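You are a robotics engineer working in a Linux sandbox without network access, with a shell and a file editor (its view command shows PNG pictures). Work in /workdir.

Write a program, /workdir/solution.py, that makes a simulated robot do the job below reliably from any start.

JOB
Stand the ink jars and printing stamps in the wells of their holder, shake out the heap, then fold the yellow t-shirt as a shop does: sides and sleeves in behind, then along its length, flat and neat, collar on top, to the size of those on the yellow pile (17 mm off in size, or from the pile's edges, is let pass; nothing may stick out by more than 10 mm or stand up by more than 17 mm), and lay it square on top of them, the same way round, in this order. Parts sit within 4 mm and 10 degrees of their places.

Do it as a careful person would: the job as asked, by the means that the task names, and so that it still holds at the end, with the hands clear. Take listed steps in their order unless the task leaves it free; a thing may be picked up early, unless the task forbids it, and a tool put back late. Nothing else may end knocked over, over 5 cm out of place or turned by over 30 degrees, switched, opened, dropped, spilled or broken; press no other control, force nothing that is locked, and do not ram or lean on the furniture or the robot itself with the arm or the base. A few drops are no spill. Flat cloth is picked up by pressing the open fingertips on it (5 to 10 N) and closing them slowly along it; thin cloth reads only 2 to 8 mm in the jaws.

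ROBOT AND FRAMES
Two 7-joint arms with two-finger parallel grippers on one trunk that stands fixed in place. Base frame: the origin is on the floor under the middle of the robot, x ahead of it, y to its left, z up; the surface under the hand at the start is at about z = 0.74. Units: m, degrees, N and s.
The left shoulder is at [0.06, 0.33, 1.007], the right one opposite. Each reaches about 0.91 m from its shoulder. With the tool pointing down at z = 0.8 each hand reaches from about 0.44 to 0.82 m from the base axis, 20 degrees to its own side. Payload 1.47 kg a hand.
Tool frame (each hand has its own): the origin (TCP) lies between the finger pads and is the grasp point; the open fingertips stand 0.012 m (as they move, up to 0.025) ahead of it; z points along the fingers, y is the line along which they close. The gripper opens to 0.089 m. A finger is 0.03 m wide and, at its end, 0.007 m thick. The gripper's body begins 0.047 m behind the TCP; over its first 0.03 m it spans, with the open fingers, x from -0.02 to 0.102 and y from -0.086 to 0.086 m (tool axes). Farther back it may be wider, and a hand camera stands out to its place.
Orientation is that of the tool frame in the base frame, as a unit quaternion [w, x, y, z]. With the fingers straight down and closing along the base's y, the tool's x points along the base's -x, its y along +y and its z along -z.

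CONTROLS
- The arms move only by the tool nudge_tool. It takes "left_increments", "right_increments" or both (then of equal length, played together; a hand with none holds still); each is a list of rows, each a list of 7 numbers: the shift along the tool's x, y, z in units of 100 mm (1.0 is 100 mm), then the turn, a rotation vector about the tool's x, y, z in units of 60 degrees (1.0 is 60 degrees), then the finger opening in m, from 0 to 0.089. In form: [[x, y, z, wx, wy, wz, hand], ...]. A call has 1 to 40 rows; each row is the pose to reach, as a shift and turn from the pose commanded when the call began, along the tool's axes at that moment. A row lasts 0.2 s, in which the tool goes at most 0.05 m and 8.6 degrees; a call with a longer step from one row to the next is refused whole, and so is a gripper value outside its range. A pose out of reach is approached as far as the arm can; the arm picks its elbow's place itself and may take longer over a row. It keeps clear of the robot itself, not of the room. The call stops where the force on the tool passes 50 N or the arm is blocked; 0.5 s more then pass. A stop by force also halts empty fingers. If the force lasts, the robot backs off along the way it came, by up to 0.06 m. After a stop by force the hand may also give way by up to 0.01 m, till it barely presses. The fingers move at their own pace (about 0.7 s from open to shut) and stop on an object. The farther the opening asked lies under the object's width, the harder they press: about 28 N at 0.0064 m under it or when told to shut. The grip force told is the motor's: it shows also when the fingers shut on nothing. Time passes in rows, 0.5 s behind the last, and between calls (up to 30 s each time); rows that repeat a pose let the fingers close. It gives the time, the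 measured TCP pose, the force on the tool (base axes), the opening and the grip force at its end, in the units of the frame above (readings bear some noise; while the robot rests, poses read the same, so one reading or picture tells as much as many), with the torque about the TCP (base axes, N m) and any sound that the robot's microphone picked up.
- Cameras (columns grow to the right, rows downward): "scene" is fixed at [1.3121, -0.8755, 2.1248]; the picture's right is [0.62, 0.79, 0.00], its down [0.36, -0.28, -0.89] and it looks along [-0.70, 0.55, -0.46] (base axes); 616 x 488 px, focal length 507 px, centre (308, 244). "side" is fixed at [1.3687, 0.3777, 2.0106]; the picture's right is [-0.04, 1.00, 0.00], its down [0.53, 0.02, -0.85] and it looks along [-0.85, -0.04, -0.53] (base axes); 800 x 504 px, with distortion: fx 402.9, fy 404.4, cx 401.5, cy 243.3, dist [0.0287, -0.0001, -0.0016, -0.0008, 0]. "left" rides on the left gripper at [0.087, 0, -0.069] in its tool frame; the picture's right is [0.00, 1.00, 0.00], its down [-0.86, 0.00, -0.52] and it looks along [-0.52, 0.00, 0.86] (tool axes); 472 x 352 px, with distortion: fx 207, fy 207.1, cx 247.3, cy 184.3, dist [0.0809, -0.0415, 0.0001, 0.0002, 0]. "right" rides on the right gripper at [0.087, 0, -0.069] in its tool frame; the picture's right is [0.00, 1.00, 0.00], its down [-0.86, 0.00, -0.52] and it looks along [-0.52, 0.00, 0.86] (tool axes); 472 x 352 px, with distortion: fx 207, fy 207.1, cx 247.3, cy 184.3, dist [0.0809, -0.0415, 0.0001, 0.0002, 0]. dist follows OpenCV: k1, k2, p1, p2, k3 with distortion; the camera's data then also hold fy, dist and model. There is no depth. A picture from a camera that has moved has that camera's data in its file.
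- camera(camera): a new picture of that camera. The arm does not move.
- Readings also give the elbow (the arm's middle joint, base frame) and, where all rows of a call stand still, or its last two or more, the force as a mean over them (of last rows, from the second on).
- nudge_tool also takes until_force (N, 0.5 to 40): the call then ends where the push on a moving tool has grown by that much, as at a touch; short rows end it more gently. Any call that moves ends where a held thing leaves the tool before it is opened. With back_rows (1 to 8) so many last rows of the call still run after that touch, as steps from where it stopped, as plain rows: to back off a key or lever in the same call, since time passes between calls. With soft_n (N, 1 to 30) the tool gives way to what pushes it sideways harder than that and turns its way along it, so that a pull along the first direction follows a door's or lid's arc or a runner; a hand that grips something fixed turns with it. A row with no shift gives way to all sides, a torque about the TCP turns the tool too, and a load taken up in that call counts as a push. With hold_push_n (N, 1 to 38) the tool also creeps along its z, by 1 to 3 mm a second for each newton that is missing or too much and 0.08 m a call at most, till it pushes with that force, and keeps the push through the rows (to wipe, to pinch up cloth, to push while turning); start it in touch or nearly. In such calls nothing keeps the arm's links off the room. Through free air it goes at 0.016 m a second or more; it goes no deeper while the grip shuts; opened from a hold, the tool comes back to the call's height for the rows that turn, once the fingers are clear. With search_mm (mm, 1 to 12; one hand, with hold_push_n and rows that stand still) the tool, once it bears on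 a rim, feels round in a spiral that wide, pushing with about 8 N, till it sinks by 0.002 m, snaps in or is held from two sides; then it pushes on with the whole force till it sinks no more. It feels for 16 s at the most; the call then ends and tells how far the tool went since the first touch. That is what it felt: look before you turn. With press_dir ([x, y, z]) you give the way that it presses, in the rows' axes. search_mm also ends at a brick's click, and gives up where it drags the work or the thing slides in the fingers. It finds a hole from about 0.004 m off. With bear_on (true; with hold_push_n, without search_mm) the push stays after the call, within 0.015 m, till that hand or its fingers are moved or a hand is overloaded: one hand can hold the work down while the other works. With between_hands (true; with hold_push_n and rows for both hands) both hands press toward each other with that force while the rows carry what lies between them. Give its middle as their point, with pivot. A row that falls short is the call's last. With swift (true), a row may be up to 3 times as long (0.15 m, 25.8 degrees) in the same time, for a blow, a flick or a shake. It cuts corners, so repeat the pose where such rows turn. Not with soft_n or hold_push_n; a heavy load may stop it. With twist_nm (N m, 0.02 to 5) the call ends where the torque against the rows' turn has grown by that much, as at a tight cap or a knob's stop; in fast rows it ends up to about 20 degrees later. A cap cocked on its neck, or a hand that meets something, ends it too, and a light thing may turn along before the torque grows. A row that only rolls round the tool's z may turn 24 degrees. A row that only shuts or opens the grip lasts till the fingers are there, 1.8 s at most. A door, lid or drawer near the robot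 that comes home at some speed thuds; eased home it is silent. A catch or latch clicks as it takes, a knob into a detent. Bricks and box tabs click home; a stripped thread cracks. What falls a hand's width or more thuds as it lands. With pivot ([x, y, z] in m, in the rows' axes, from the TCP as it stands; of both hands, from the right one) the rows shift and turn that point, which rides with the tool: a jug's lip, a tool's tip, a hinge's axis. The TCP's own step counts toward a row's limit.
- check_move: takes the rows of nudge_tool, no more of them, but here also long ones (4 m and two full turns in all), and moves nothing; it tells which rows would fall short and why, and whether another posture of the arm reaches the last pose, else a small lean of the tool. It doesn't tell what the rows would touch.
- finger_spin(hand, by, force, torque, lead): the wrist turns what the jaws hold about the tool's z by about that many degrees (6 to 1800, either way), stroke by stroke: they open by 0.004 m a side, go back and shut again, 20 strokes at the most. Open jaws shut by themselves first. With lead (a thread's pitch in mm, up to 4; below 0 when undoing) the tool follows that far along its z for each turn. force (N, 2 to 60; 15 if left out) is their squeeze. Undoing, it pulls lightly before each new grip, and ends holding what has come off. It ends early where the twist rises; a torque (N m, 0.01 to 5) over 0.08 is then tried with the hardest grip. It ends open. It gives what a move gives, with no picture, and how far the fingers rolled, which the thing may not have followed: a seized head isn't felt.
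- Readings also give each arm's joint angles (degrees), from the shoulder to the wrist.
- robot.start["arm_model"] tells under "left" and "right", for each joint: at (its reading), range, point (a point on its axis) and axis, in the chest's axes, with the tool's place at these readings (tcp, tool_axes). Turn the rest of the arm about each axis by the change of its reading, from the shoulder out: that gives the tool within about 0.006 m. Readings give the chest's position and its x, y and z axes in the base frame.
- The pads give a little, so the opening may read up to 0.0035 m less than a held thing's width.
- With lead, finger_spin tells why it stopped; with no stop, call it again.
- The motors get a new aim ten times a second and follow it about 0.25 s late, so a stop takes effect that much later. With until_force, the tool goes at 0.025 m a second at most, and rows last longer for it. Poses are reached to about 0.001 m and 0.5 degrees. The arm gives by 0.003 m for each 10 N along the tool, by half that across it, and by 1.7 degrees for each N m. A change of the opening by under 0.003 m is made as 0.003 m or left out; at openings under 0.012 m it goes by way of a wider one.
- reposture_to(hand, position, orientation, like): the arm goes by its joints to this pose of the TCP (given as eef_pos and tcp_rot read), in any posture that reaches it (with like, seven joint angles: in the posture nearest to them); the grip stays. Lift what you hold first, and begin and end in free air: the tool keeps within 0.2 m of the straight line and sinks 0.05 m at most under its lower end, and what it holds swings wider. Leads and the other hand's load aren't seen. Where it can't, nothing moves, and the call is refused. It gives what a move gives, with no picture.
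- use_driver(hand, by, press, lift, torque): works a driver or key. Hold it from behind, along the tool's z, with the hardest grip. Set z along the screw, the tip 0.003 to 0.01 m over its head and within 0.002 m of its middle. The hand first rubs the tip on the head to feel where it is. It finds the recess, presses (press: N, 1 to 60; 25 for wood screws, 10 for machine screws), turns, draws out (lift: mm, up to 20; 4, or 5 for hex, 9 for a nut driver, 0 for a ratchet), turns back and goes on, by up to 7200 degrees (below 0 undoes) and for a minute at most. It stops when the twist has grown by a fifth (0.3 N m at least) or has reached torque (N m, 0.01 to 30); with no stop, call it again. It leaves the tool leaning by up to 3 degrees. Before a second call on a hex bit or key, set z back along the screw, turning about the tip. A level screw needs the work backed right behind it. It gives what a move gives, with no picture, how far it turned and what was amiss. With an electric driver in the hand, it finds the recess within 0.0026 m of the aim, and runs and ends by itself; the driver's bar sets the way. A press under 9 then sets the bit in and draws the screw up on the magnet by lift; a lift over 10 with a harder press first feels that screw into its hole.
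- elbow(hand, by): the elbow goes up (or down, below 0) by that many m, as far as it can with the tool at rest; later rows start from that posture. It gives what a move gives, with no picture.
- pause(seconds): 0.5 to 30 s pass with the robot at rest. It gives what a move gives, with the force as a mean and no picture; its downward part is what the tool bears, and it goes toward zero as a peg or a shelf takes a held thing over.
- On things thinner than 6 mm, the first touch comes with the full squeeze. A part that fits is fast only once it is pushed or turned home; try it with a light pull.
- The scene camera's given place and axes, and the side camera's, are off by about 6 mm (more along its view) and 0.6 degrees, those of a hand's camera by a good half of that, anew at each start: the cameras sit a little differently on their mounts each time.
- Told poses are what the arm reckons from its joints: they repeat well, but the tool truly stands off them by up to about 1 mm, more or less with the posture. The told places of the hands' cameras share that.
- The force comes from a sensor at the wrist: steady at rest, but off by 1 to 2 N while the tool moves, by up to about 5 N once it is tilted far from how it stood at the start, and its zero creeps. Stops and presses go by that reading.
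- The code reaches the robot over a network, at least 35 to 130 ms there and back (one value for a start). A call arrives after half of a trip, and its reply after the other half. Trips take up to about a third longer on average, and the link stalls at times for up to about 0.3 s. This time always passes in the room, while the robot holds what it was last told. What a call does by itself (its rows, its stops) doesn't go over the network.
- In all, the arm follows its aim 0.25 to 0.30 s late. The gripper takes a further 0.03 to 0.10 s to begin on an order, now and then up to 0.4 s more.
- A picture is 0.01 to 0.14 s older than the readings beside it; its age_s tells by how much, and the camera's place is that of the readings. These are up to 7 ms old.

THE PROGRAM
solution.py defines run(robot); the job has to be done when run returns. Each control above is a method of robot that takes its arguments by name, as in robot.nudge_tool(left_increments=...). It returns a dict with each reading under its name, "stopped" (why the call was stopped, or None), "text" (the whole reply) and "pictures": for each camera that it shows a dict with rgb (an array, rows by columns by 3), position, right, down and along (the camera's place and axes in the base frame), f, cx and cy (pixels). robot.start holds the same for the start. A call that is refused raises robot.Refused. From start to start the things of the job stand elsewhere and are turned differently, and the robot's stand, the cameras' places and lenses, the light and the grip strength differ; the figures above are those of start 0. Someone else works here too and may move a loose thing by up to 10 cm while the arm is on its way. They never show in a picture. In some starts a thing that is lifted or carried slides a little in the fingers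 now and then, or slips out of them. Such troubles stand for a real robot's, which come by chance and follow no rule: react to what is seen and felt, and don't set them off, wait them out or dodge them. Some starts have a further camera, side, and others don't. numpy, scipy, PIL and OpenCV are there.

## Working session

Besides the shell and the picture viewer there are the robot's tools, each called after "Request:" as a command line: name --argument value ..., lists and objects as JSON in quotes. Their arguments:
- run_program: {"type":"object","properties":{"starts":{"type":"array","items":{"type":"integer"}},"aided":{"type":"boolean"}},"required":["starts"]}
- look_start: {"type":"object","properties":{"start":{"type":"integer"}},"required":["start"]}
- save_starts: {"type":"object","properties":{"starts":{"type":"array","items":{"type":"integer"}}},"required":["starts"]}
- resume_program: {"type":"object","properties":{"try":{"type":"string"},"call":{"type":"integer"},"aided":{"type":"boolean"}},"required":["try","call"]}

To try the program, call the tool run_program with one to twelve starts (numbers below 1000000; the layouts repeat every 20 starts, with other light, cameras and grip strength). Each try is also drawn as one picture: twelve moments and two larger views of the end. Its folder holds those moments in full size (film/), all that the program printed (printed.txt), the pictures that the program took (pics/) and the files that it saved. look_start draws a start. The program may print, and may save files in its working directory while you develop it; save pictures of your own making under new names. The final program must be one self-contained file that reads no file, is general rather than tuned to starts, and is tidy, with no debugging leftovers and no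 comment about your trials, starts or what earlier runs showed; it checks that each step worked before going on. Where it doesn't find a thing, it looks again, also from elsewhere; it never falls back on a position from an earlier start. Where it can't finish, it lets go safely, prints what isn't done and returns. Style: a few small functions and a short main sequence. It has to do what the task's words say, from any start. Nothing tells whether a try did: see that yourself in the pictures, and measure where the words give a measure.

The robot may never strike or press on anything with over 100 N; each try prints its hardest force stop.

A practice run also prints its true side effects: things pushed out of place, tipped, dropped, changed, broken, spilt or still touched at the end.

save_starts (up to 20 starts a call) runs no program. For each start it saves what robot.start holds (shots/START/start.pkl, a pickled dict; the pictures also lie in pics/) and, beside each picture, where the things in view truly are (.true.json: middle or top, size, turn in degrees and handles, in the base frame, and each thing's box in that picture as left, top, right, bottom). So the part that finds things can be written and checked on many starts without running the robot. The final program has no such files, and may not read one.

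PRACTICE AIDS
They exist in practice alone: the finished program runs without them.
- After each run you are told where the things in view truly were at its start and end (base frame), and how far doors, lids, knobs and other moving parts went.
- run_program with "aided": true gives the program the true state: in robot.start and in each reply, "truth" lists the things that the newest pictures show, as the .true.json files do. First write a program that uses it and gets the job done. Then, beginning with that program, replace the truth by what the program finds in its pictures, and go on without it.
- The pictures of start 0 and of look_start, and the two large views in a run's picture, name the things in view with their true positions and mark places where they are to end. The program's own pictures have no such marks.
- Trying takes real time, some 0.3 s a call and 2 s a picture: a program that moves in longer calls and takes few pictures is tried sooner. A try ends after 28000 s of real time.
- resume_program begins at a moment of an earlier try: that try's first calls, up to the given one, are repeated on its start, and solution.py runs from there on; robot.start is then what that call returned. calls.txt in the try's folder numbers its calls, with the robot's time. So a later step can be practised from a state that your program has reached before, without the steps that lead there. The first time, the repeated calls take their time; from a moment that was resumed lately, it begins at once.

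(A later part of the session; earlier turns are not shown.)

View /workdir/v/a.png

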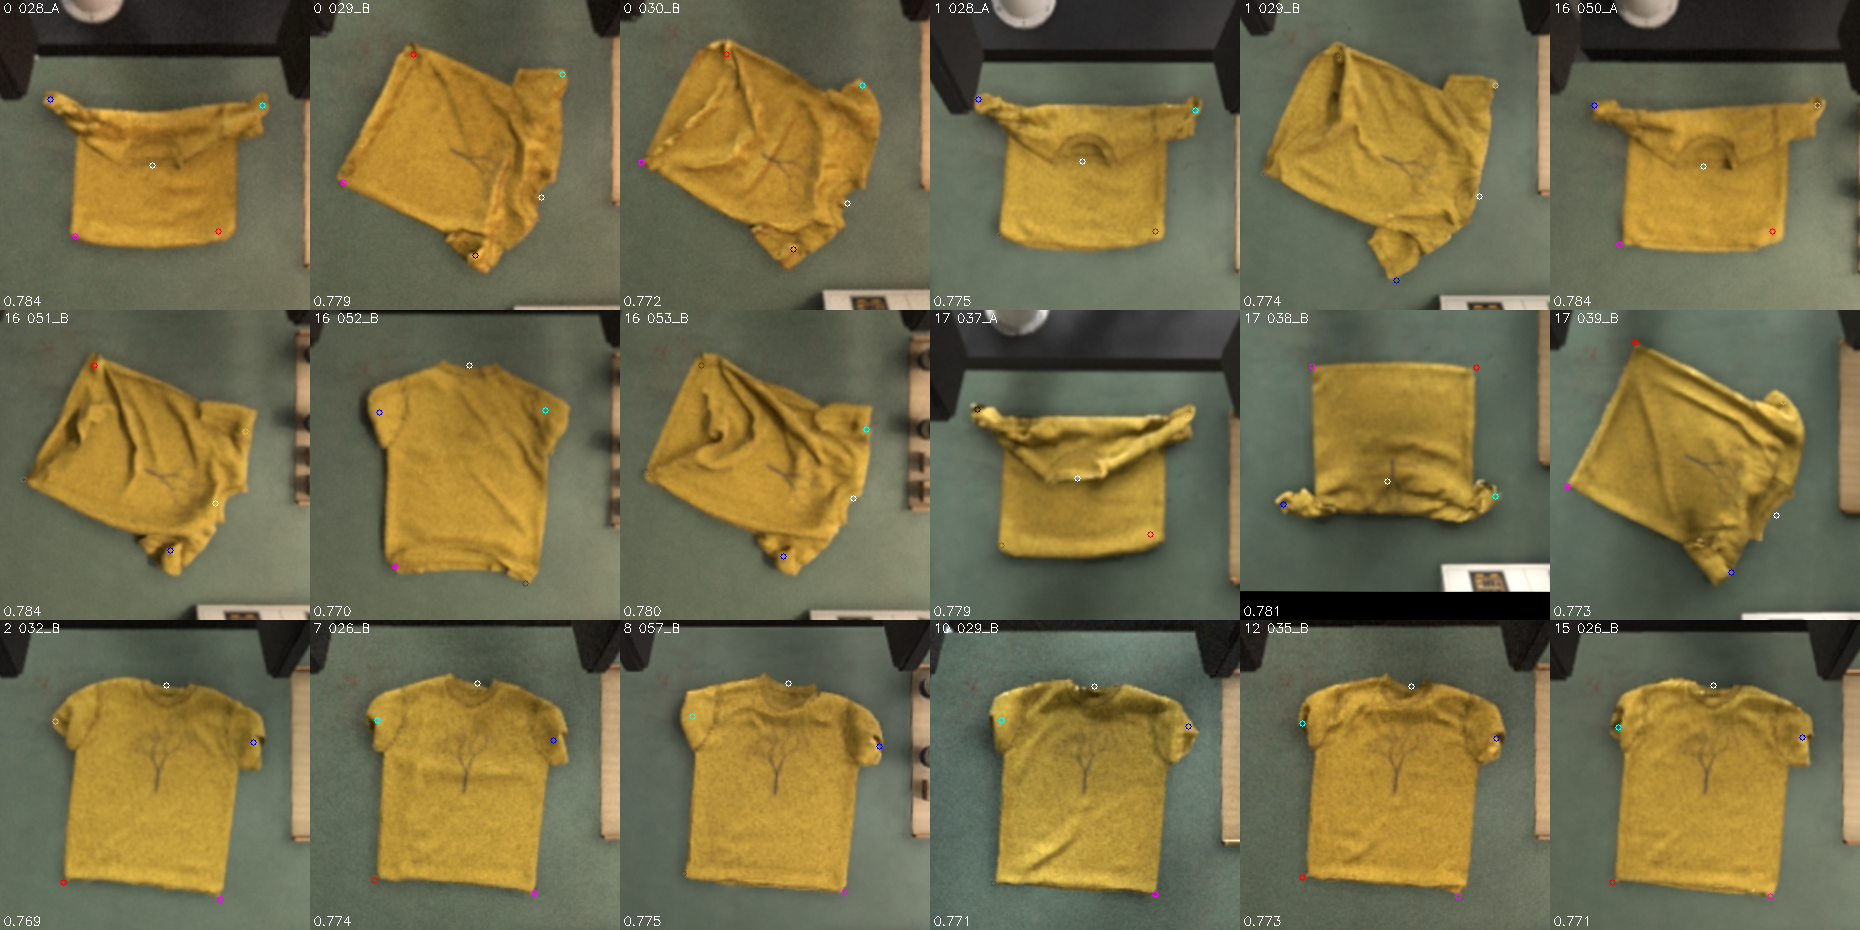

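```bash
cd /workdir/dev; ls -la; wc -l f*.py d0_dev.py e9.py; cat f1_motion.py
```

```text
total 268
drwxr-xr-x 3 agent agent  4096 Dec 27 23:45 .
drwxr-xr-x 8 agent agent  4096 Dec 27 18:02 ..
-rw-r--r-- 1 agent agent  9392 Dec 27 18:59 base.py
-rw-r--r-- 1 agent agent   315 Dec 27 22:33 brief.sh
-rw-r--r-- 1 agent agent  8122 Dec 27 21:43 c1_motion.py
-rw-r--r-- 1 agent agent  5591 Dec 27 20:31 c2_vision.py
-rw-r--r-- 1 agent agent 11113 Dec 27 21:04 c3_cloth.py
-rw-r--r-- 1 agent agent  3943 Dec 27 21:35 c4_pile.py
-rw-r--r-- 1 agent agent  3818 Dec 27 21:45 c5_parts.py
-rw-r--r-- 1 agent agent  3399 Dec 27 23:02 d0_dev.py
-rw-r--r-- 1 agent agent  2064 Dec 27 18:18 e1.py
-rw-r--r-- 1 agent agent   714 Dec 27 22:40 e10.py
-rw-r--r-- 1 agent agent  8167 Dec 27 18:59 e2.py
-rw-r--r-- 1 agent agent  5228 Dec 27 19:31 e3.py
-rw-r--r-- 1 agent agent  3821 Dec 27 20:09 e4.py
-rw-r--r-- 1 agent agent  4055 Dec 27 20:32 e5.py
-rw-r--r-- 1 agent agent  1106 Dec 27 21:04 e6.py
-rw-r--r-- 1 agent agent  1702 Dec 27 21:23 e7.py
-rw-r--r-- 1 agent agent  3341 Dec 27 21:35 e8.py
-rw-r--r-- 1 agent agent  2125 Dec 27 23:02 e9.py
-rw-r--r-- 1 agent agent  9687 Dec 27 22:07 f1_motion.py
-rw-r--r-- 1 agent agent  6535 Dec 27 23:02 f2_seeing.py
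-rw-r--r-- 1 agent agent  9194 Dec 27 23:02 f3_parts.py
-rw-r--r-- 1 agent agent  5315 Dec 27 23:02 f4_cloth.py
-rw-r--r-- 1 agent agent  8403 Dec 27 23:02 f5_shirt.py
-rw-r--r-- 1 agent agent  5704 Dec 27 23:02 f6_pile.py
-rw-r--r-- 1 agent agent  2116 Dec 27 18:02 kin.py
-rw-r--r-- 1 agent agent   169 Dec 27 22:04 load.py
-rw-r--r-- 1 agent agent  1530 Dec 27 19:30 m2.py
-rw-r--r-- 1 agent agent  1518 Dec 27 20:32 m3.py
-rw-r--r-- 1 agent agent   922 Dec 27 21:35 m4.py
-rw-r--r-- 1 agent agent  1918 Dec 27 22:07 m5.py
-rw-r--r-- 1 agent agent   479 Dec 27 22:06 mk.py
-rw-r--r-- 1 agent agent  4944 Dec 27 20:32 mock.py
-rw-r--r-- 1 agent agent   716 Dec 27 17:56 mont.py
drwxr-xr-x 2 agent agent  4096 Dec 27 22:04 old
-rw-r--r-- 1 agent agent  7636 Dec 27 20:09 old_c3_007.py
-rw-r--r-- 1 agent agent  1587 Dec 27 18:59 omont.py
-rw-r--r-- 1 agent agent   791 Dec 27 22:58 seatlog.py
-rw-r--r-- 1 agent agent  2919 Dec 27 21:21 sheet.py
-rw-r--r-- 1 agent agent  1193 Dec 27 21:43 t1.py
-rw-r--r-- 1 agent agent  1361 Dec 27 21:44 t2.py
-rw-r--r-- 1 agent agent  1278 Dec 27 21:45 t3.py
-rw-r--r-- 1 agent agent   886 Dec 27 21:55 t4.py
-rw-r--r-- 1 agent agent  1297 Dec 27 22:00 t5.py
-rw-r--r-- 1 agent agent  1017 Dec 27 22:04 t6.py
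-rw-r--r-- 1 agent agent  1362 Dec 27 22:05 t7.py
  197 f1_motion.py
  128 f2_seeing.py
  177 f3_parts.py
  117 f4_cloth.py
  148 f5_shirt.py
  105 f6_pile.py
   64 d0_dev.py
   31 e9.py
  967 total
"""Seats the ink jars and stamps, shakes out and folds the yellow t-shirt, and lays it on the pile."""
import cv2
import numpy as np
from scipy.ndimage import gaussian_filter1d, map_coordinates
from scipy.optimize import least_squares, minimize
from scipy.spatial.transform import Rotation
from scipy.stats import theilslopes

TABLE = 0.74
OPEN = 0.089
HANDS = ("left", "right")
SIDE = {"left": 1, "right": -1}
SHOULDER = {"left": np.array([0.06, 0.33, 1.007]), "right": np.array([0.06, -0.33, 1.007])}
PARKED = {"left": np.array([0.36, 0.4, 1.0]), "right": np.array([0.42, -0.45, 1.0])}


class Trouble(Exception):
    """A step did not go as planned."""


# ---------------------------------------------------------------- geometry

def unit(v):
    return np.asarray(v, float) / np.linalg.norm(v)


def ray(degrees):
    return np.array([np.cos(np.radians(degrees)), np.sin(np.radians(degrees))])


def heading(v):
    return float(np.degrees(np.arctan2(v[1], v[0])))


def wrap(angle, span=360):
    return (angle + span / 2) % span - span / 2


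def at(xy, z):
    return np.array([xy[0], xy[1], z], float)


class Frame:
    """Flat coordinates on the table: v runs along a heading, u to the left of it."""

    def __init__(self, origin, course):
        self.origin, self.course = np.asarray(origin, float), course
        self.along, self.left = ray(course), ray(course + 90)

    def xy(self, u, v):
        return self.origin + np.multiply.outer(u, self.left) + np.multiply.outer(v, self.along)

    def uv(self, points):
        return (points - self.origin) @ self.left, (points - self.origin) @ self.along


def outward(hand, point):
    """Heading from the hand's shoulder to a point."""
    return heading(np.asarray(point)[:2] - SHOULDER[hand][:2])


def nearest_yaw(hand, point, yaw, span=360):
    """The yaw, give or take whole spans, that is farthest from the wrist's end stops."""
    return outward(hand, point) + wrap(yaw - outward(hand, point), span)


# ---------------------------------------------------------------- motion
# A hand's pose is a dict: tip (the lowest point of the fingers, under their middle), yaw (the
# heading of its camera side), lean (degrees by which the fingers swing along x and y) and grip.

def tool_rotation(yaw, lean):
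    return Rotation.from_rotvec([lean[1], -lean[0], 0], degrees=True) * Rotation.from_euler("xz", [180, yaw], degrees=True)


def tip_offset(rotation, grip):
    """From the TCP to the tip."""
    axes = rotation.as_matrix()
    length = np.sqrt(0.055 ** 2 - max(grip / 2 - 0.009, 0) ** 2) - 0.03
    return axes[:, 2] * length - [0, 0, 0.013 * abs(axes[2, 0]) + (grip / 2 + 0.005) * abs(axes[2, 1])]


def lean_to_reach(hand, tip, lean=(0, 0), favoured=(0, 0)):
    """The wanted lean, with as much added outwards or inwards (or towards a favoured way) as the arm needs to reach the tip."""
    leans = np.asarray(lean) + np.outer(np.arange(0, 70, 0.25), [1, -1]).reshape(-1, 1) * unit(ray(outward(hand, tip)) + favoured)
    tilt = np.radians(np.linalg.norm(leans, axis=1, keepdims=True))
    fingers = np.hstack([np.radians(leans) * np.sinc(tilt / np.pi), -np.cos(tilt)])
    wrist = tip - 0.271 * fingers - SHOULDER[hand]
    span = np.hypot((wrist * fingers).sum(1), np.linalg.norm(np.cross(wrist, fingers), axis=1) - 0.076)
    return leans[np.argmin(np.abs(span - span.clip(0.17, 0.632)))]


class Arms:
    def __init__(self, robot):
        self.robot = robot
        self.state = robot.start
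        self.grip = {hand: self.felt_grip(hand) for hand in HANDS}
        self.camera_shift = {hand: np.zeros(3) for hand in HANDS}

    def felt_grip(self, hand):
        return 0.0 if self.state[hand + "_grip_force"] > 5 else min(OPEN, self.gap(hand))

    def gap(self, hand):
        return self.state[hand + "_finger_gap"]

    def force(self, hand):
        return np.array(self.state[hand + "_ft_force"], float)

    def tcp(self, hand):
        return np.array(self.state[hand + "_eef_pos"], float), Rotation.from_quat(np.roll(self.state[hand + "_tcp_rot"], -1))

    def pose(self, hand):
        position, rotation = self.tcp(hand)
        fingers = rotation.apply([0, 0, 1])
        lean = ray(heading(fingers)) * np.degrees(np.arctan2(np.hypot(*fingers[:2]), -fingers[2]))
        yaw = heading((rotation.inv() * tool_rotation(0, lean)).apply([1, 0, 0]))
        wound = outward(hand, position) + SIDE[hand] * self.state[hand + "_joint angles"][6]
        return dict(tip=position + tip_offset(rotation, self.grip[hand]), yaw=wound + wrap(yaw - wound), lean=lean, grip=self.grip[hand])

    def plan(self, legs, step, turn):
        """Rows of (TCP, rotation, grip) for each hand. A leg maps hands to the parts of their poses that change."""
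        now = {hand: self.pose(hand) for leg in legs for hand in leg if hand in HANDS}
        rows = {hand: [] for hand in now}
        for leg in legs:
            goal = {hand: {key: np.asarray(value, float) for key, value in {**now[hand], **leg.get(hand, {})}.items()} for hand in now}

            def between(hand, share):
                tip, yaw, lean, grip = (now[hand][key] + share * (goal[hand][key] - now[hand][key]) for key in ("tip", "yaw", "lean", "grip"))
                rotation = tool_rotation(yaw, lean_to_reach(hand, tip, lean))
                return tip - tip_offset(rotation, grip), rotation, float(np.clip(grip, 0, OPEN))

            shares = np.linspace(0, 1, 13)
            cost = np.full(12, leg.get("rows", 1) / 12.01)
            for hand in now:
                path = [between(hand, share) for share in shares]
                cost = np.maximum(cost, [max(np.linalg.norm(b[0] - a[0]) / leg.get("step", step), np.degrees((a[1].inv() * b[1]).magnitude()) / turn)
                                         for a, b in zip(path, path[1:])])
            total = np.append(0, np.cumsum(cost))
            for share in np.interp(np.linspace(0, total[-1], int(np.ceil(total[-1])) + 1)[1:], total, shares):
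                for hand in now:
                    rows[hand].append(between(hand, share))
            now = goal
        return rows

    def send(self, rows, **options):
        """Plays the rows; each call's rows count from where the tools then are, and long steps are split."""
        limit = 3 if options.get("swift") else 1
        while any(rows.values()):
            start = {hand: self.tcp(hand) for hand in rows}
            last, tables = dict(start), {hand: [] for hand in rows}
            while all(rows.values()) and all(len(table) < 40 for table in tables.values()):
                size = max(max(np.linalg.norm(rows[hand][0][0] - last[hand][0]) / 0.049, np.degrees((last[hand][1].inv() * rows[hand][0][1]).magnitude()) / 8.4) for hand in rows)
                share = 1 / np.ceil(max(size / limit, 1))
                for hand, (origin, axes) in start.items():
                    (position, rotation), (goal, turned, grip) = last[hand][:2], rows[hand].pop(0) if share == 1 else rows[hand][0]
                    last[hand] = position + share * (goal - position), rotation * Rotation.from_rotvec(share * (rotation.inv() * turned).as_rotvec()), grip
                    tables[hand].append([*axes.inv().apply(last[hand][0] - origin) * 10, *(axes.inv() * last[hand][1]).as_rotvec(degrees=True) / 60, grip])
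            self.state = self.robot.nudge_tool(**{hand + "_increments": np.array(table).tolist() for hand, table in tables.items()}, **options)
            stopped = self.state["stopped"]
            short = any(np.linalg.norm(self.tcp(hand)[0] - last[hand][0]) > 0.012 for hand in rows)
            for hand in rows:
                self.grip[hand] = last[hand][2] if not (stopped or short) else self.felt_grip(hand)
            if stopped and "until_force" in options and "changed by" in stopped:
                return True
            if stopped or short:
                raise Trouble(stopped or "an arm fell short of its goal")
        return False

    def go(self, hand, tip, yaw, lean=(0, 0), shoulder=20):
        """Takes the empty hand through free air to a pose, with its elbow up and a little outwards."""
        rotation = tool_rotation(yaw, lean_to_reach(hand, np.asarray(tip, float), lean))
        inward = -SIDE[hand] * outward(hand, tip)
        posture = [inward - 25, shoulder, 25, 120, -10, 50, wrap(SIDE[hand] * yaw + inward)]
        try:
            self.state = self.robot.reposture_to(hand=hand, position=(tip - tip_offset(rotation, self.grip[hand])).tolist(),
                                                 orientation=np.roll(rotation.as_quat(), 1).tolist(), like=posture)
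        except self.robot.Refused as refusal:
            raise Trouble(f"the {hand} arm found no way: {refusal}")

    def move(self, *legs, step=0.044, turn=7.5, **options):
        return self.send(self.plan(legs, step, turn), **options)

    def rise(self, height):
        """The leg that takes the hands up to that height, if they are lower. The left one leans away from under the right arm."""
        tips = {hand: self.pose(hand)["tip"] for hand in HANDS}
        leg = {hand: dict(tip=at(tip, height)) for hand, tip in tips.items() if tip[2] < height}
        if "left" in leg and tips["left"][1] < -0.1:
            leg["left"]["lean"] = 28 * ray(outward("left", tips["left"]))
        return leg

    def park(self, hand):
        if np.linalg.norm(self.pose(hand)["tip"] - PARKED[hand]) > 0.02:
            self.go(hand, PARKED[hand], 0, shoulder=-20)

    def picture(self, hand):
        picture = dict(self.robot.camera(camera=hand)["pictures"][hand])
        picture["position"] = picture["position"] + self.tcp(hand)[1].apply(self.camera_shift[hand])
        return picture
```

```bash
cd /workdir/dev; cat f2_seeing.py f3_parts.py
```

```text
# ---------------------------------------------------------------- seeing

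CORNER, CELL, CELLS = np.array([0.1, -0.95]), 0.002, (420, 680)


def project(picture, points):
    """Pixels (column, row) of points in the base frame."""
    offset = np.asarray(points, float) - picture["position"]
    depth = np.maximum(offset @ picture["along"], 1e-3)
    x, y = offset @ picture["right"] / depth, offset @ picture["down"] / depth
    k1, k2, p1, p2, k3 = picture.get("dist", np.zeros(5))
    r2 = np.minimum(x * x + y * y, 2.4)
    radial = 1 + k1 * r2 + k2 * r2 ** 2 + k3 * r2 ** 3
    return np.stack([picture["cx"] + picture["f"] * (x * radial + 2 * p1 * x * y + p2 * (r2 + 2 * x * x)),
                     picture["cy"] + picture.get("fy", picture["f"]) * (y * radial + p1 * (r2 + 2 * y * y) + 2 * p2 * x * y)], -1)


def colours(picture, xy, z):
    """What the picture shows at a grid of places on the level plane at height z."""
    pixels = project(picture, np.dstack([xy, np.full(xy.shape[:2], z)])).astype(np.float32)
    return cv2.remap(picture["rgb"].astype(np.float32), pixels, None, cv2.INTER_LINEAR)


def square(centre, half, cell=CELL):
    size = round(half / cell)
    return centre + cell * (np.indices((2 * size + 1,) * 2).transpose(1, 2, 0) - size)


def colour(picture, xy, z, half=0.006):
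    return np.median(colours(picture, square(xy, half), z), (0, 1)) + 1


class Patch:
    """A yellow patch as seen from above."""

    def __init__(self, mask):
        mask = mask.astype(np.uint8)
        rim = max(cv2.findContours(mask, cv2.RETR_EXTERNAL, cv2.CHAIN_APPROX_NONE)[0], key=len)
        cv2.drawContours(mask, [rim], 0, 1, -1)
        self.rim = (CORNER + CELL * rim[:, 0, ::-1]).astype(np.float32)
        self.points = CORNER + CELL * np.argwhere(mask)
        self.centre = self.points.mean(0)
        inside, outside = (cv2.distanceTransform(m, cv2.DIST_L2, 5) for m in (mask, 1 - mask))
        self.field = cv2.GaussianBlur(np.where(mask, 0.5 - inside, outside - 0.5).astype(np.float32), (0, 0), 1) * CELL

    def distance(self, points):
        """How far the points lie outside the patch."""
        return map_coordinates(self.field, ((np.atleast_2d(points) - CORNER) / CELL).T, order=1, mode="nearest")

    def sides(self, frame, rows):
        """The least and the greatest u in each of these rows of the frame."""
        u, v = frame.uv(self.points)
        return np.array([(u[abs(v - row) < 0.003].min(initial=1), u[abs(v - row) < 0.003].max(initial=-1)) for row in rows]).T

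    def ends(self, frame, columns):
        """The least and the greatest v in each of these columns of the frame."""
        return self.sides(Frame(frame.origin, frame.course - 90), -np.asarray(columns))


def yellow_patches(picture, z):
    view = colours(picture, CORNER + CELL * np.indices(CELLS).transpose(1, 2, 0), z)
    red, green, blue = cv2.GaussianBlur(view, (0, 0), 0.8).transpose(2, 0, 1)
    yellow = (red - blue > 0.42 * red + 4) & (green > 0.55 * red) & (green - blue > 0.35 * green)
    if yellow.any():
        yellow &= red - blue > 0.42 * np.median((red - blue)[yellow])
    count, labels, stats, _ = cv2.connectedComponentsWithStats(cv2.morphologyEx(yellow.astype(np.uint8), cv2.MORPH_OPEN, np.ones((3, 3))))
    return [Patch(labels == k) for k in range(1, count) if stats[k, 4] * CELL ** 2 > 0.012]


# Rigid things are found by their edges. An outline has rows of (v, u, z, heading of the edge's normal).

def ring(v, radius, z, count=36):
    return np.array([[*([v, 0] + radius * ray(angle)), z, angle] for angle in np.arange(count) * 360 / count])


def box(v0, v1, half, z):
    corners = np.array([(v0, -half), (v1, -half), (v1, half), (v0, half)])
    return np.array([[*point, z, heading(b - a) - 90] for a, b in zip(corners, np.roll(corners, -1, 0))
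                     for point in np.linspace(a, b, int(np.linalg.norm(b - a) / 0.004))[1:-1]])


def edge_field(picture, xy, z):
    """For each place of a grid, the edge there as a complex number: twice its normal's heading, and its strength up to 1."""
    view = cv2.GaussianBlur(np.log(colours(picture, xy, z) + 10), (0, 0), 0.35)
    field = (((np.gradient(view, axis=0) + 1j * np.gradient(view, axis=1)) / CELL) ** 2).sum(2)
    return field / np.sqrt(abs(field) + 1) / (np.sqrt(abs(field)) + 60)


def search(picture, outline, centre, half, turns, count=1):
    """The frames near the centre in which the outline fits the picture best, with their scores."""
    xy = square(centre, half)
    fields = {z: np.fft.fft2(edge_field(picture, xy, z)) for z in set(outline[:, 2])}
    scores = []
    for turn in turns:
        total = 0
        for z, field in fields.items():
            rows = outline[outline[:, 2] == z]
            kernel = np.zeros(field.shape, complex)
            np.add.at(kernel, tuple(np.round(Frame((0, 0), turn).xy(rows[:, 1], rows[:, 0]) / CELL).astype(int).T), np.exp(2j * np.radians(rows[:, 3] + turn)))
            total = total + field * np.fft.fft2(kernel).conj()
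        scores.append(np.fft.ifft2(total).real / len(outline))
    best, turn = np.max(scores, 0), np.argmax(scores, 0)
    found = []
    for _ in range(count):
        peak = np.unravel_index(best.argmax(), best.shape)
        found.append((Frame(xy[peak], turns[turn[peak]]), best[peak]))
        best[np.linalg.norm(xy - xy[peak], axis=2) < 0.03] = -1
    return found


def refine(picture, outline, frame, free_height=False):
    """Moves the outline onto the sharpest edges: its frame, and by how much it had to be raised."""
    image = cv2.GaussianBlur(np.log(picture["rgb"].astype(np.float32) + 10), (0, 0), 0.7)
    sides = outline[:, :2] + np.multiply.outer([-0.0008, 0.0008], ray(outline[:, 3]).T)

    def moved(change):
        return Frame(frame.origin + change[:2] / 1000, frame.course + change[2]), change[3:].sum() / 1000

    def misfit(change):
        there, raised = moved(change)
        pixels = project(picture, np.dstack([there.xy(sides[..., 1], sides[..., 0]), np.tile(outline[:, 2] + raised, (2, 1))]))
        step = np.linalg.norm([np.diff(map_coordinates(image[..., k], pixels.T[::-1], order=1, mode="nearest"))[:, 0] for k in range(3)], axis=0)
        return -np.mean(step / (step + 0.2))

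    size = 4 if free_height else 3
    start = min((np.array([x, y, 0, 0][:size], float) for x in range(-3, 4) for y in range(-3, 4)), key=misfit)
    return moved(minimize(misfit, start, method="Nelder-Mead", options=dict(initial_simplex=start + np.eye(size + 1, size) * 1.5, xatol=0.05, fatol=1e-4)).x)

# ---------------------------------------------------------------- jars and stamps

WELLS = {"jar": (-0.1157, -0.0543, 0.0072), "stamp": (0.0662, 0.12)}
HOLDER = np.vstack([box(-0.1487, 0.04, 0.0328, 0.769), box(0.04, 0.149, 0.0328, 0.762), *(ring(v, 0.023, 0.769) for v in WELLS["jar"]),
                    *(box(v - 0.0212, v + 0.0212, 0.0212, 0.762) for v in WELLS["stamp"])])
OUTLINE = {"jar": ring(0, 0.0228, 0.8), "stamp": np.vstack([box(-0.0205, 0.0205, 0.0205, 0.761), ring(0, 0.0115, 0.78, 24)])}
TURNS = {"jar": [0], "stamp": range(0, 90, 6)}
GRIP_WIDTH = {"jar": 0.045, "stamp": 0.0236}
GRIP_HEIGHT = {"jar": 0.783, "stamp": 0.771}
RIM = {"jar": 0.023, "stamp": 0.017}
WELL = {"jar": ring(0, 0.023, 0.769), "stamp": box(-0.0212, 0.0212, 0.0212, 0.762)}
HELD_STAMP = np.array([row for z, back in ((0.75, 0.02), (0.763, 0.003)) for row in box(-0.0205, 0.0205, 0.0205, z) if row[0] > back])


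def look_left(arms, xy, yaw):
    arms.go("left", at(xy - 0.063 * ray(yaw), 0.93), yaw, 15 * ray(yaw), shoulder=0)
    return arms.picture("left")


def holder_in(picture, guess, free_height=False):
    """The holder's frame near a guess, and by how much it seems too high."""
    fits = search(picture, HOLDER, guess.origin, 0.28, guess.course + np.arange(-24, 25, 3), 4)
    frame, score = max(fits, key=lambda fit: fit[1] - np.linalg.norm(fit[0].origin - guess.origin))
    if score < 0.22:
        raise Trouble("the holder is not to be seen")
    return refine(picture, HOLDER, frame, free_height)


def find_holder(arms):
    for xy in np.array([(0.45, 0.18), (0.6, 0.18), (0.35, 0.05)]):
        (frame, score), = search(look_left(arms, xy, 90), HOLDER, xy, 0.3, range(-180, 180, 4))
        if score > 0.44:
            return frame
    raise Trouble("the holder is not to be seen")


def calibrate(arms, holder):
    """Sees the holder from opposite sides, which tells where it truly is, and so how each hand's camera sits."""
    def correct(hand, seen, raised):
        arms.camera_shift[hand] += arms.tcp(hand)[1].inv().apply(at(holder.origin - seen.origin, -raised))

    (first, _), (second, raised) = (holder_in(look_left(arms, holder.origin, yaw), holder, True) for yaw in (90, -90))
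    holder = Frame((first.origin + second.origin) / 2, first.course)
    correct("left", second, raised)
    arms.park("left")
    yaw = outward("right", holder.origin)
    arms.go("right", at(holder.origin - 0.1 * ray(yaw), 1.06), yaw, 40 * ray(yaw), shoulder=0)
    correct("right", *holder_in(arms.picture("right"), holder, True))
    arms.park("right")
    return holder


def looks_like(picture, kind, frame):
    """Jars have blue lids; stamps have a wooden knob that is redder than their block."""
    if kind == "jar":
        red, green, blue = colour(picture, frame.origin, 0.805, 0.01)
        return blue > 1.35 * green
    knob = colour(picture, frame.origin, 0.78)
    block = np.median([colour(picture, frame.xy(u, v), 0.76, 0.002) for u in (-0.015, 0.015) for v in (-0.015, 0.015)], 0)
    return knob[0] > 1.4 * knob[2] and knob[1] > 0.9 * block[1] and knob[0] / knob[2] > block[0] / block[2]


def is_filled(picture, holder, kind, v):
    if kind == "jar":
        return looks_like(picture, kind, Frame(holder.xy(0, v), 0))
    rim = np.median([colour(picture, holder.xy(u, v), 0.762, 0.002) for u in (-0.027, 0.027)], 0)
    return colour(picture, holder.xy(0, v), 0.786)[1] > 0.96 * rim[1]


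def loose_parts(picture, holder, kind, centre, half=0.26):
    parts = []
    for frame, score in search(picture, OUTLINE[kind], centre, half, TURNS[kind], 9):
        u, v = holder.uv(frame.origin)
        if score > 0.345 and (abs(u) > 0.045 or abs(v) > 0.16) and looks_like(picture, kind, frame):
            parts.append(refine(picture, OUTLINE[kind], frame)[0])
    return parts


def free_yaw(xy, course, reach, others):
    """The yaw nearest to the course at which the fingers, that far apart, stay clear of the other parts."""
    def room(yaw):
        fingers = Frame(xy, yaw).xy(np.repeat([-reach, reach], 3), np.tile([-0.015, 0, 0.015], 2))
        return min([0.03] + [np.linalg.norm(fingers - other, axis=1).min() for other in others])

    return max(course + np.array([0, 20, -20, 45, -45, 70, -70, 90]), key=room)


def see_below(arms, outline, guess, yaw, height):
    """Sees a thing from just above: its frame, if it is still about where it was."""
    arms.go("left", at(guess.origin, 0.87), yaw)
    arms.move(dict(left=dict(tip=at(guess.origin, height), grip=OPEN)))
    picture = arms.picture("left")
    (seen, score), = search(picture, outline, guess.origin, 0.04, [guess.course])
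    if score < 0.25 or np.linalg.norm(seen.origin - guess.origin) > 0.007:
        raise Trouble("a thing has been moved")
    return refine(picture, outline, seen)[0]


def take_part(arms, kind, part, yaw):
    see_below(arms, OUTLINE[kind], part, yaw, 0.845)
    arms.move(dict(left=dict(tip=at(part.origin, 0.815), grip=GRIP_WIDTH[kind] + 0.024)))
    if arms.move(dict(left=dict(tip=at(part.origin, GRIP_HEIGHT[kind]))), until_force=6):
        raise Trouble(f"the fingers met something beside the {kind}")
    arms.move(dict(left=dict(grip=0)), {})
    if abs(arms.gap("left") - GRIP_WIDTH[kind]) > 0.004:
        raise Trouble(f"the {kind} is not in the fingers")


def aim_stamp(arms, well):
    """Sees how the stamp sits in the fingers: the hand's place and yaw that put it right over the well."""
    tip, yaw = (arms.pose("left")[key] for key in ("tip", "yaw"))
    guess = Frame(tip[:2], yaw + wrap(well.course - yaw, 90))
    seen = refine(arms.picture("left"), HELD_STAMP + [0, 0, tip[2] - GRIP_HEIGHT["stamp"], 0], guess)[0]
    return tip[:2] + well.origin - seen.origin, yaw + guess.course - seen.course


def lower_into(arms, kind, place, yaw):
    """Feels for the way past the rim, going where the rim pushes, and lowers the held part to the floor of the well."""
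    rim, floor = GRIP_HEIGHT[kind] + RIM[kind], GRIP_HEIGHT[kind] + 0.006
    for attempt in range(6):
        arms.move(dict(left=dict(tip=at(place, rim + 0.005), yaw=yaw), rows=2), {}, step=0.02)
        rest = arms.force("left")
        arms.move(dict(left=dict(tip=at(place, rim - 0.002)), rows=3))
        push = arms.force("left") - rest
        if push[2] < 2.5:
            arms.move(dict(left=dict(tip=at(place, floor - 0.002))), until_force=5)
            if arms.pose("left")["tip"][2] < floor + 0.0035:
                return True
        place = place + (0.001 * unit(push[:2]) if np.linalg.norm(push[:2]) > 0.7 else 0.0006 * (attempt + 2) * ray(137 * attempt))
    return False


def seat(arms, kind, part, well, others):
    """Puts a part in its well, or back where it stood if it does not go in."""
    yaw = nearest_yaw("left", part.origin, free_yaw(part.origin, well.course, GRIP_WIDTH[kind] / 2 + 0.02, others), 180)
    turned = yaw + (wrap(well.course - yaw, 180) if kind == "jar" else wrap(well.course - part.course, 90))
    well = Frame(see_below(arms, WELL[kind], well, turned, 0.825).origin, well.course)
    arms.move(arms.rise(0.865))
    take_part(arms, kind, part, yaw)
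    path = np.linspace(part.origin, well.origin, 20)
    low = GRIP_HEIGHT[kind]
    high = low + (0.07 if any(np.linalg.norm(path - other, axis=1).min() < 0.05 for other in others) else 0.035)
    arms.move(dict(left=dict(tip=at(part.origin, high))), dict(left=dict(tip=at(well.origin, high), yaw=turned)),
              dict(left=dict(tip=at(well.origin, low + 0.035))), step=0.03)
    if not lower_into(arms, kind, *(aim_stamp(arms, well) if kind == "stamp" else (well.origin, turned))):
        arms.move(dict(left=dict(tip=at(well.origin, high))), dict(left=dict(tip=at(part.origin, high), yaw=yaw)), step=0.03)
        arms.move(dict(left=dict(tip=at(part.origin, low - 0.002))), until_force=5)


def open_and_rise(arms):
    arms.move(dict(left=dict(grip=min(OPEN, arms.gap("left") + 0.016)), rows=3), arms.rise(0.88))


def seat_parts(arms, holder):
    """Fills one well after the other, looking anew before each."""
    misses = 0
    for _ in range(16):
        centre = holder.xy(*[(-0.058, 0), (-0.058, 0), (-0.12, 0.1), (-0.12, -0.1)][misses % 4])
        picture = look_left(arms, centre, (90, -90)[misses % 2])
        holder = holder_in(picture, holder)[0]
        wells = [(kind, holder.xy(0, v), is_filled(picture, holder, kind, v)) for kind in WELLS for v in WELLS[kind]]
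        if all(filled for kind, well, filled in wells):
            return
        loose = {kind: loose_parts(picture, holder, kind, centre) for kind in WELLS}
        jobs = [(kind, part, well) for kind, well, filled in wells if not filled for part in loose[kind]]
        if not jobs:
            misses += 1
            continue
        kind, part, well = min(jobs, key=lambda job: np.linalg.norm(job[1].origin - job[2]))
        others = [other.origin for parts in loose.values() for other in parts if other is not part] + [well for kind, well, filled in wells if filled]
        try:
            seat(arms, kind, part, Frame(well, holder.course), others)
        except Trouble:
            misses += 1
        open_and_rise(arms)
    raise Trouble("a well of the holder is still empty")
```

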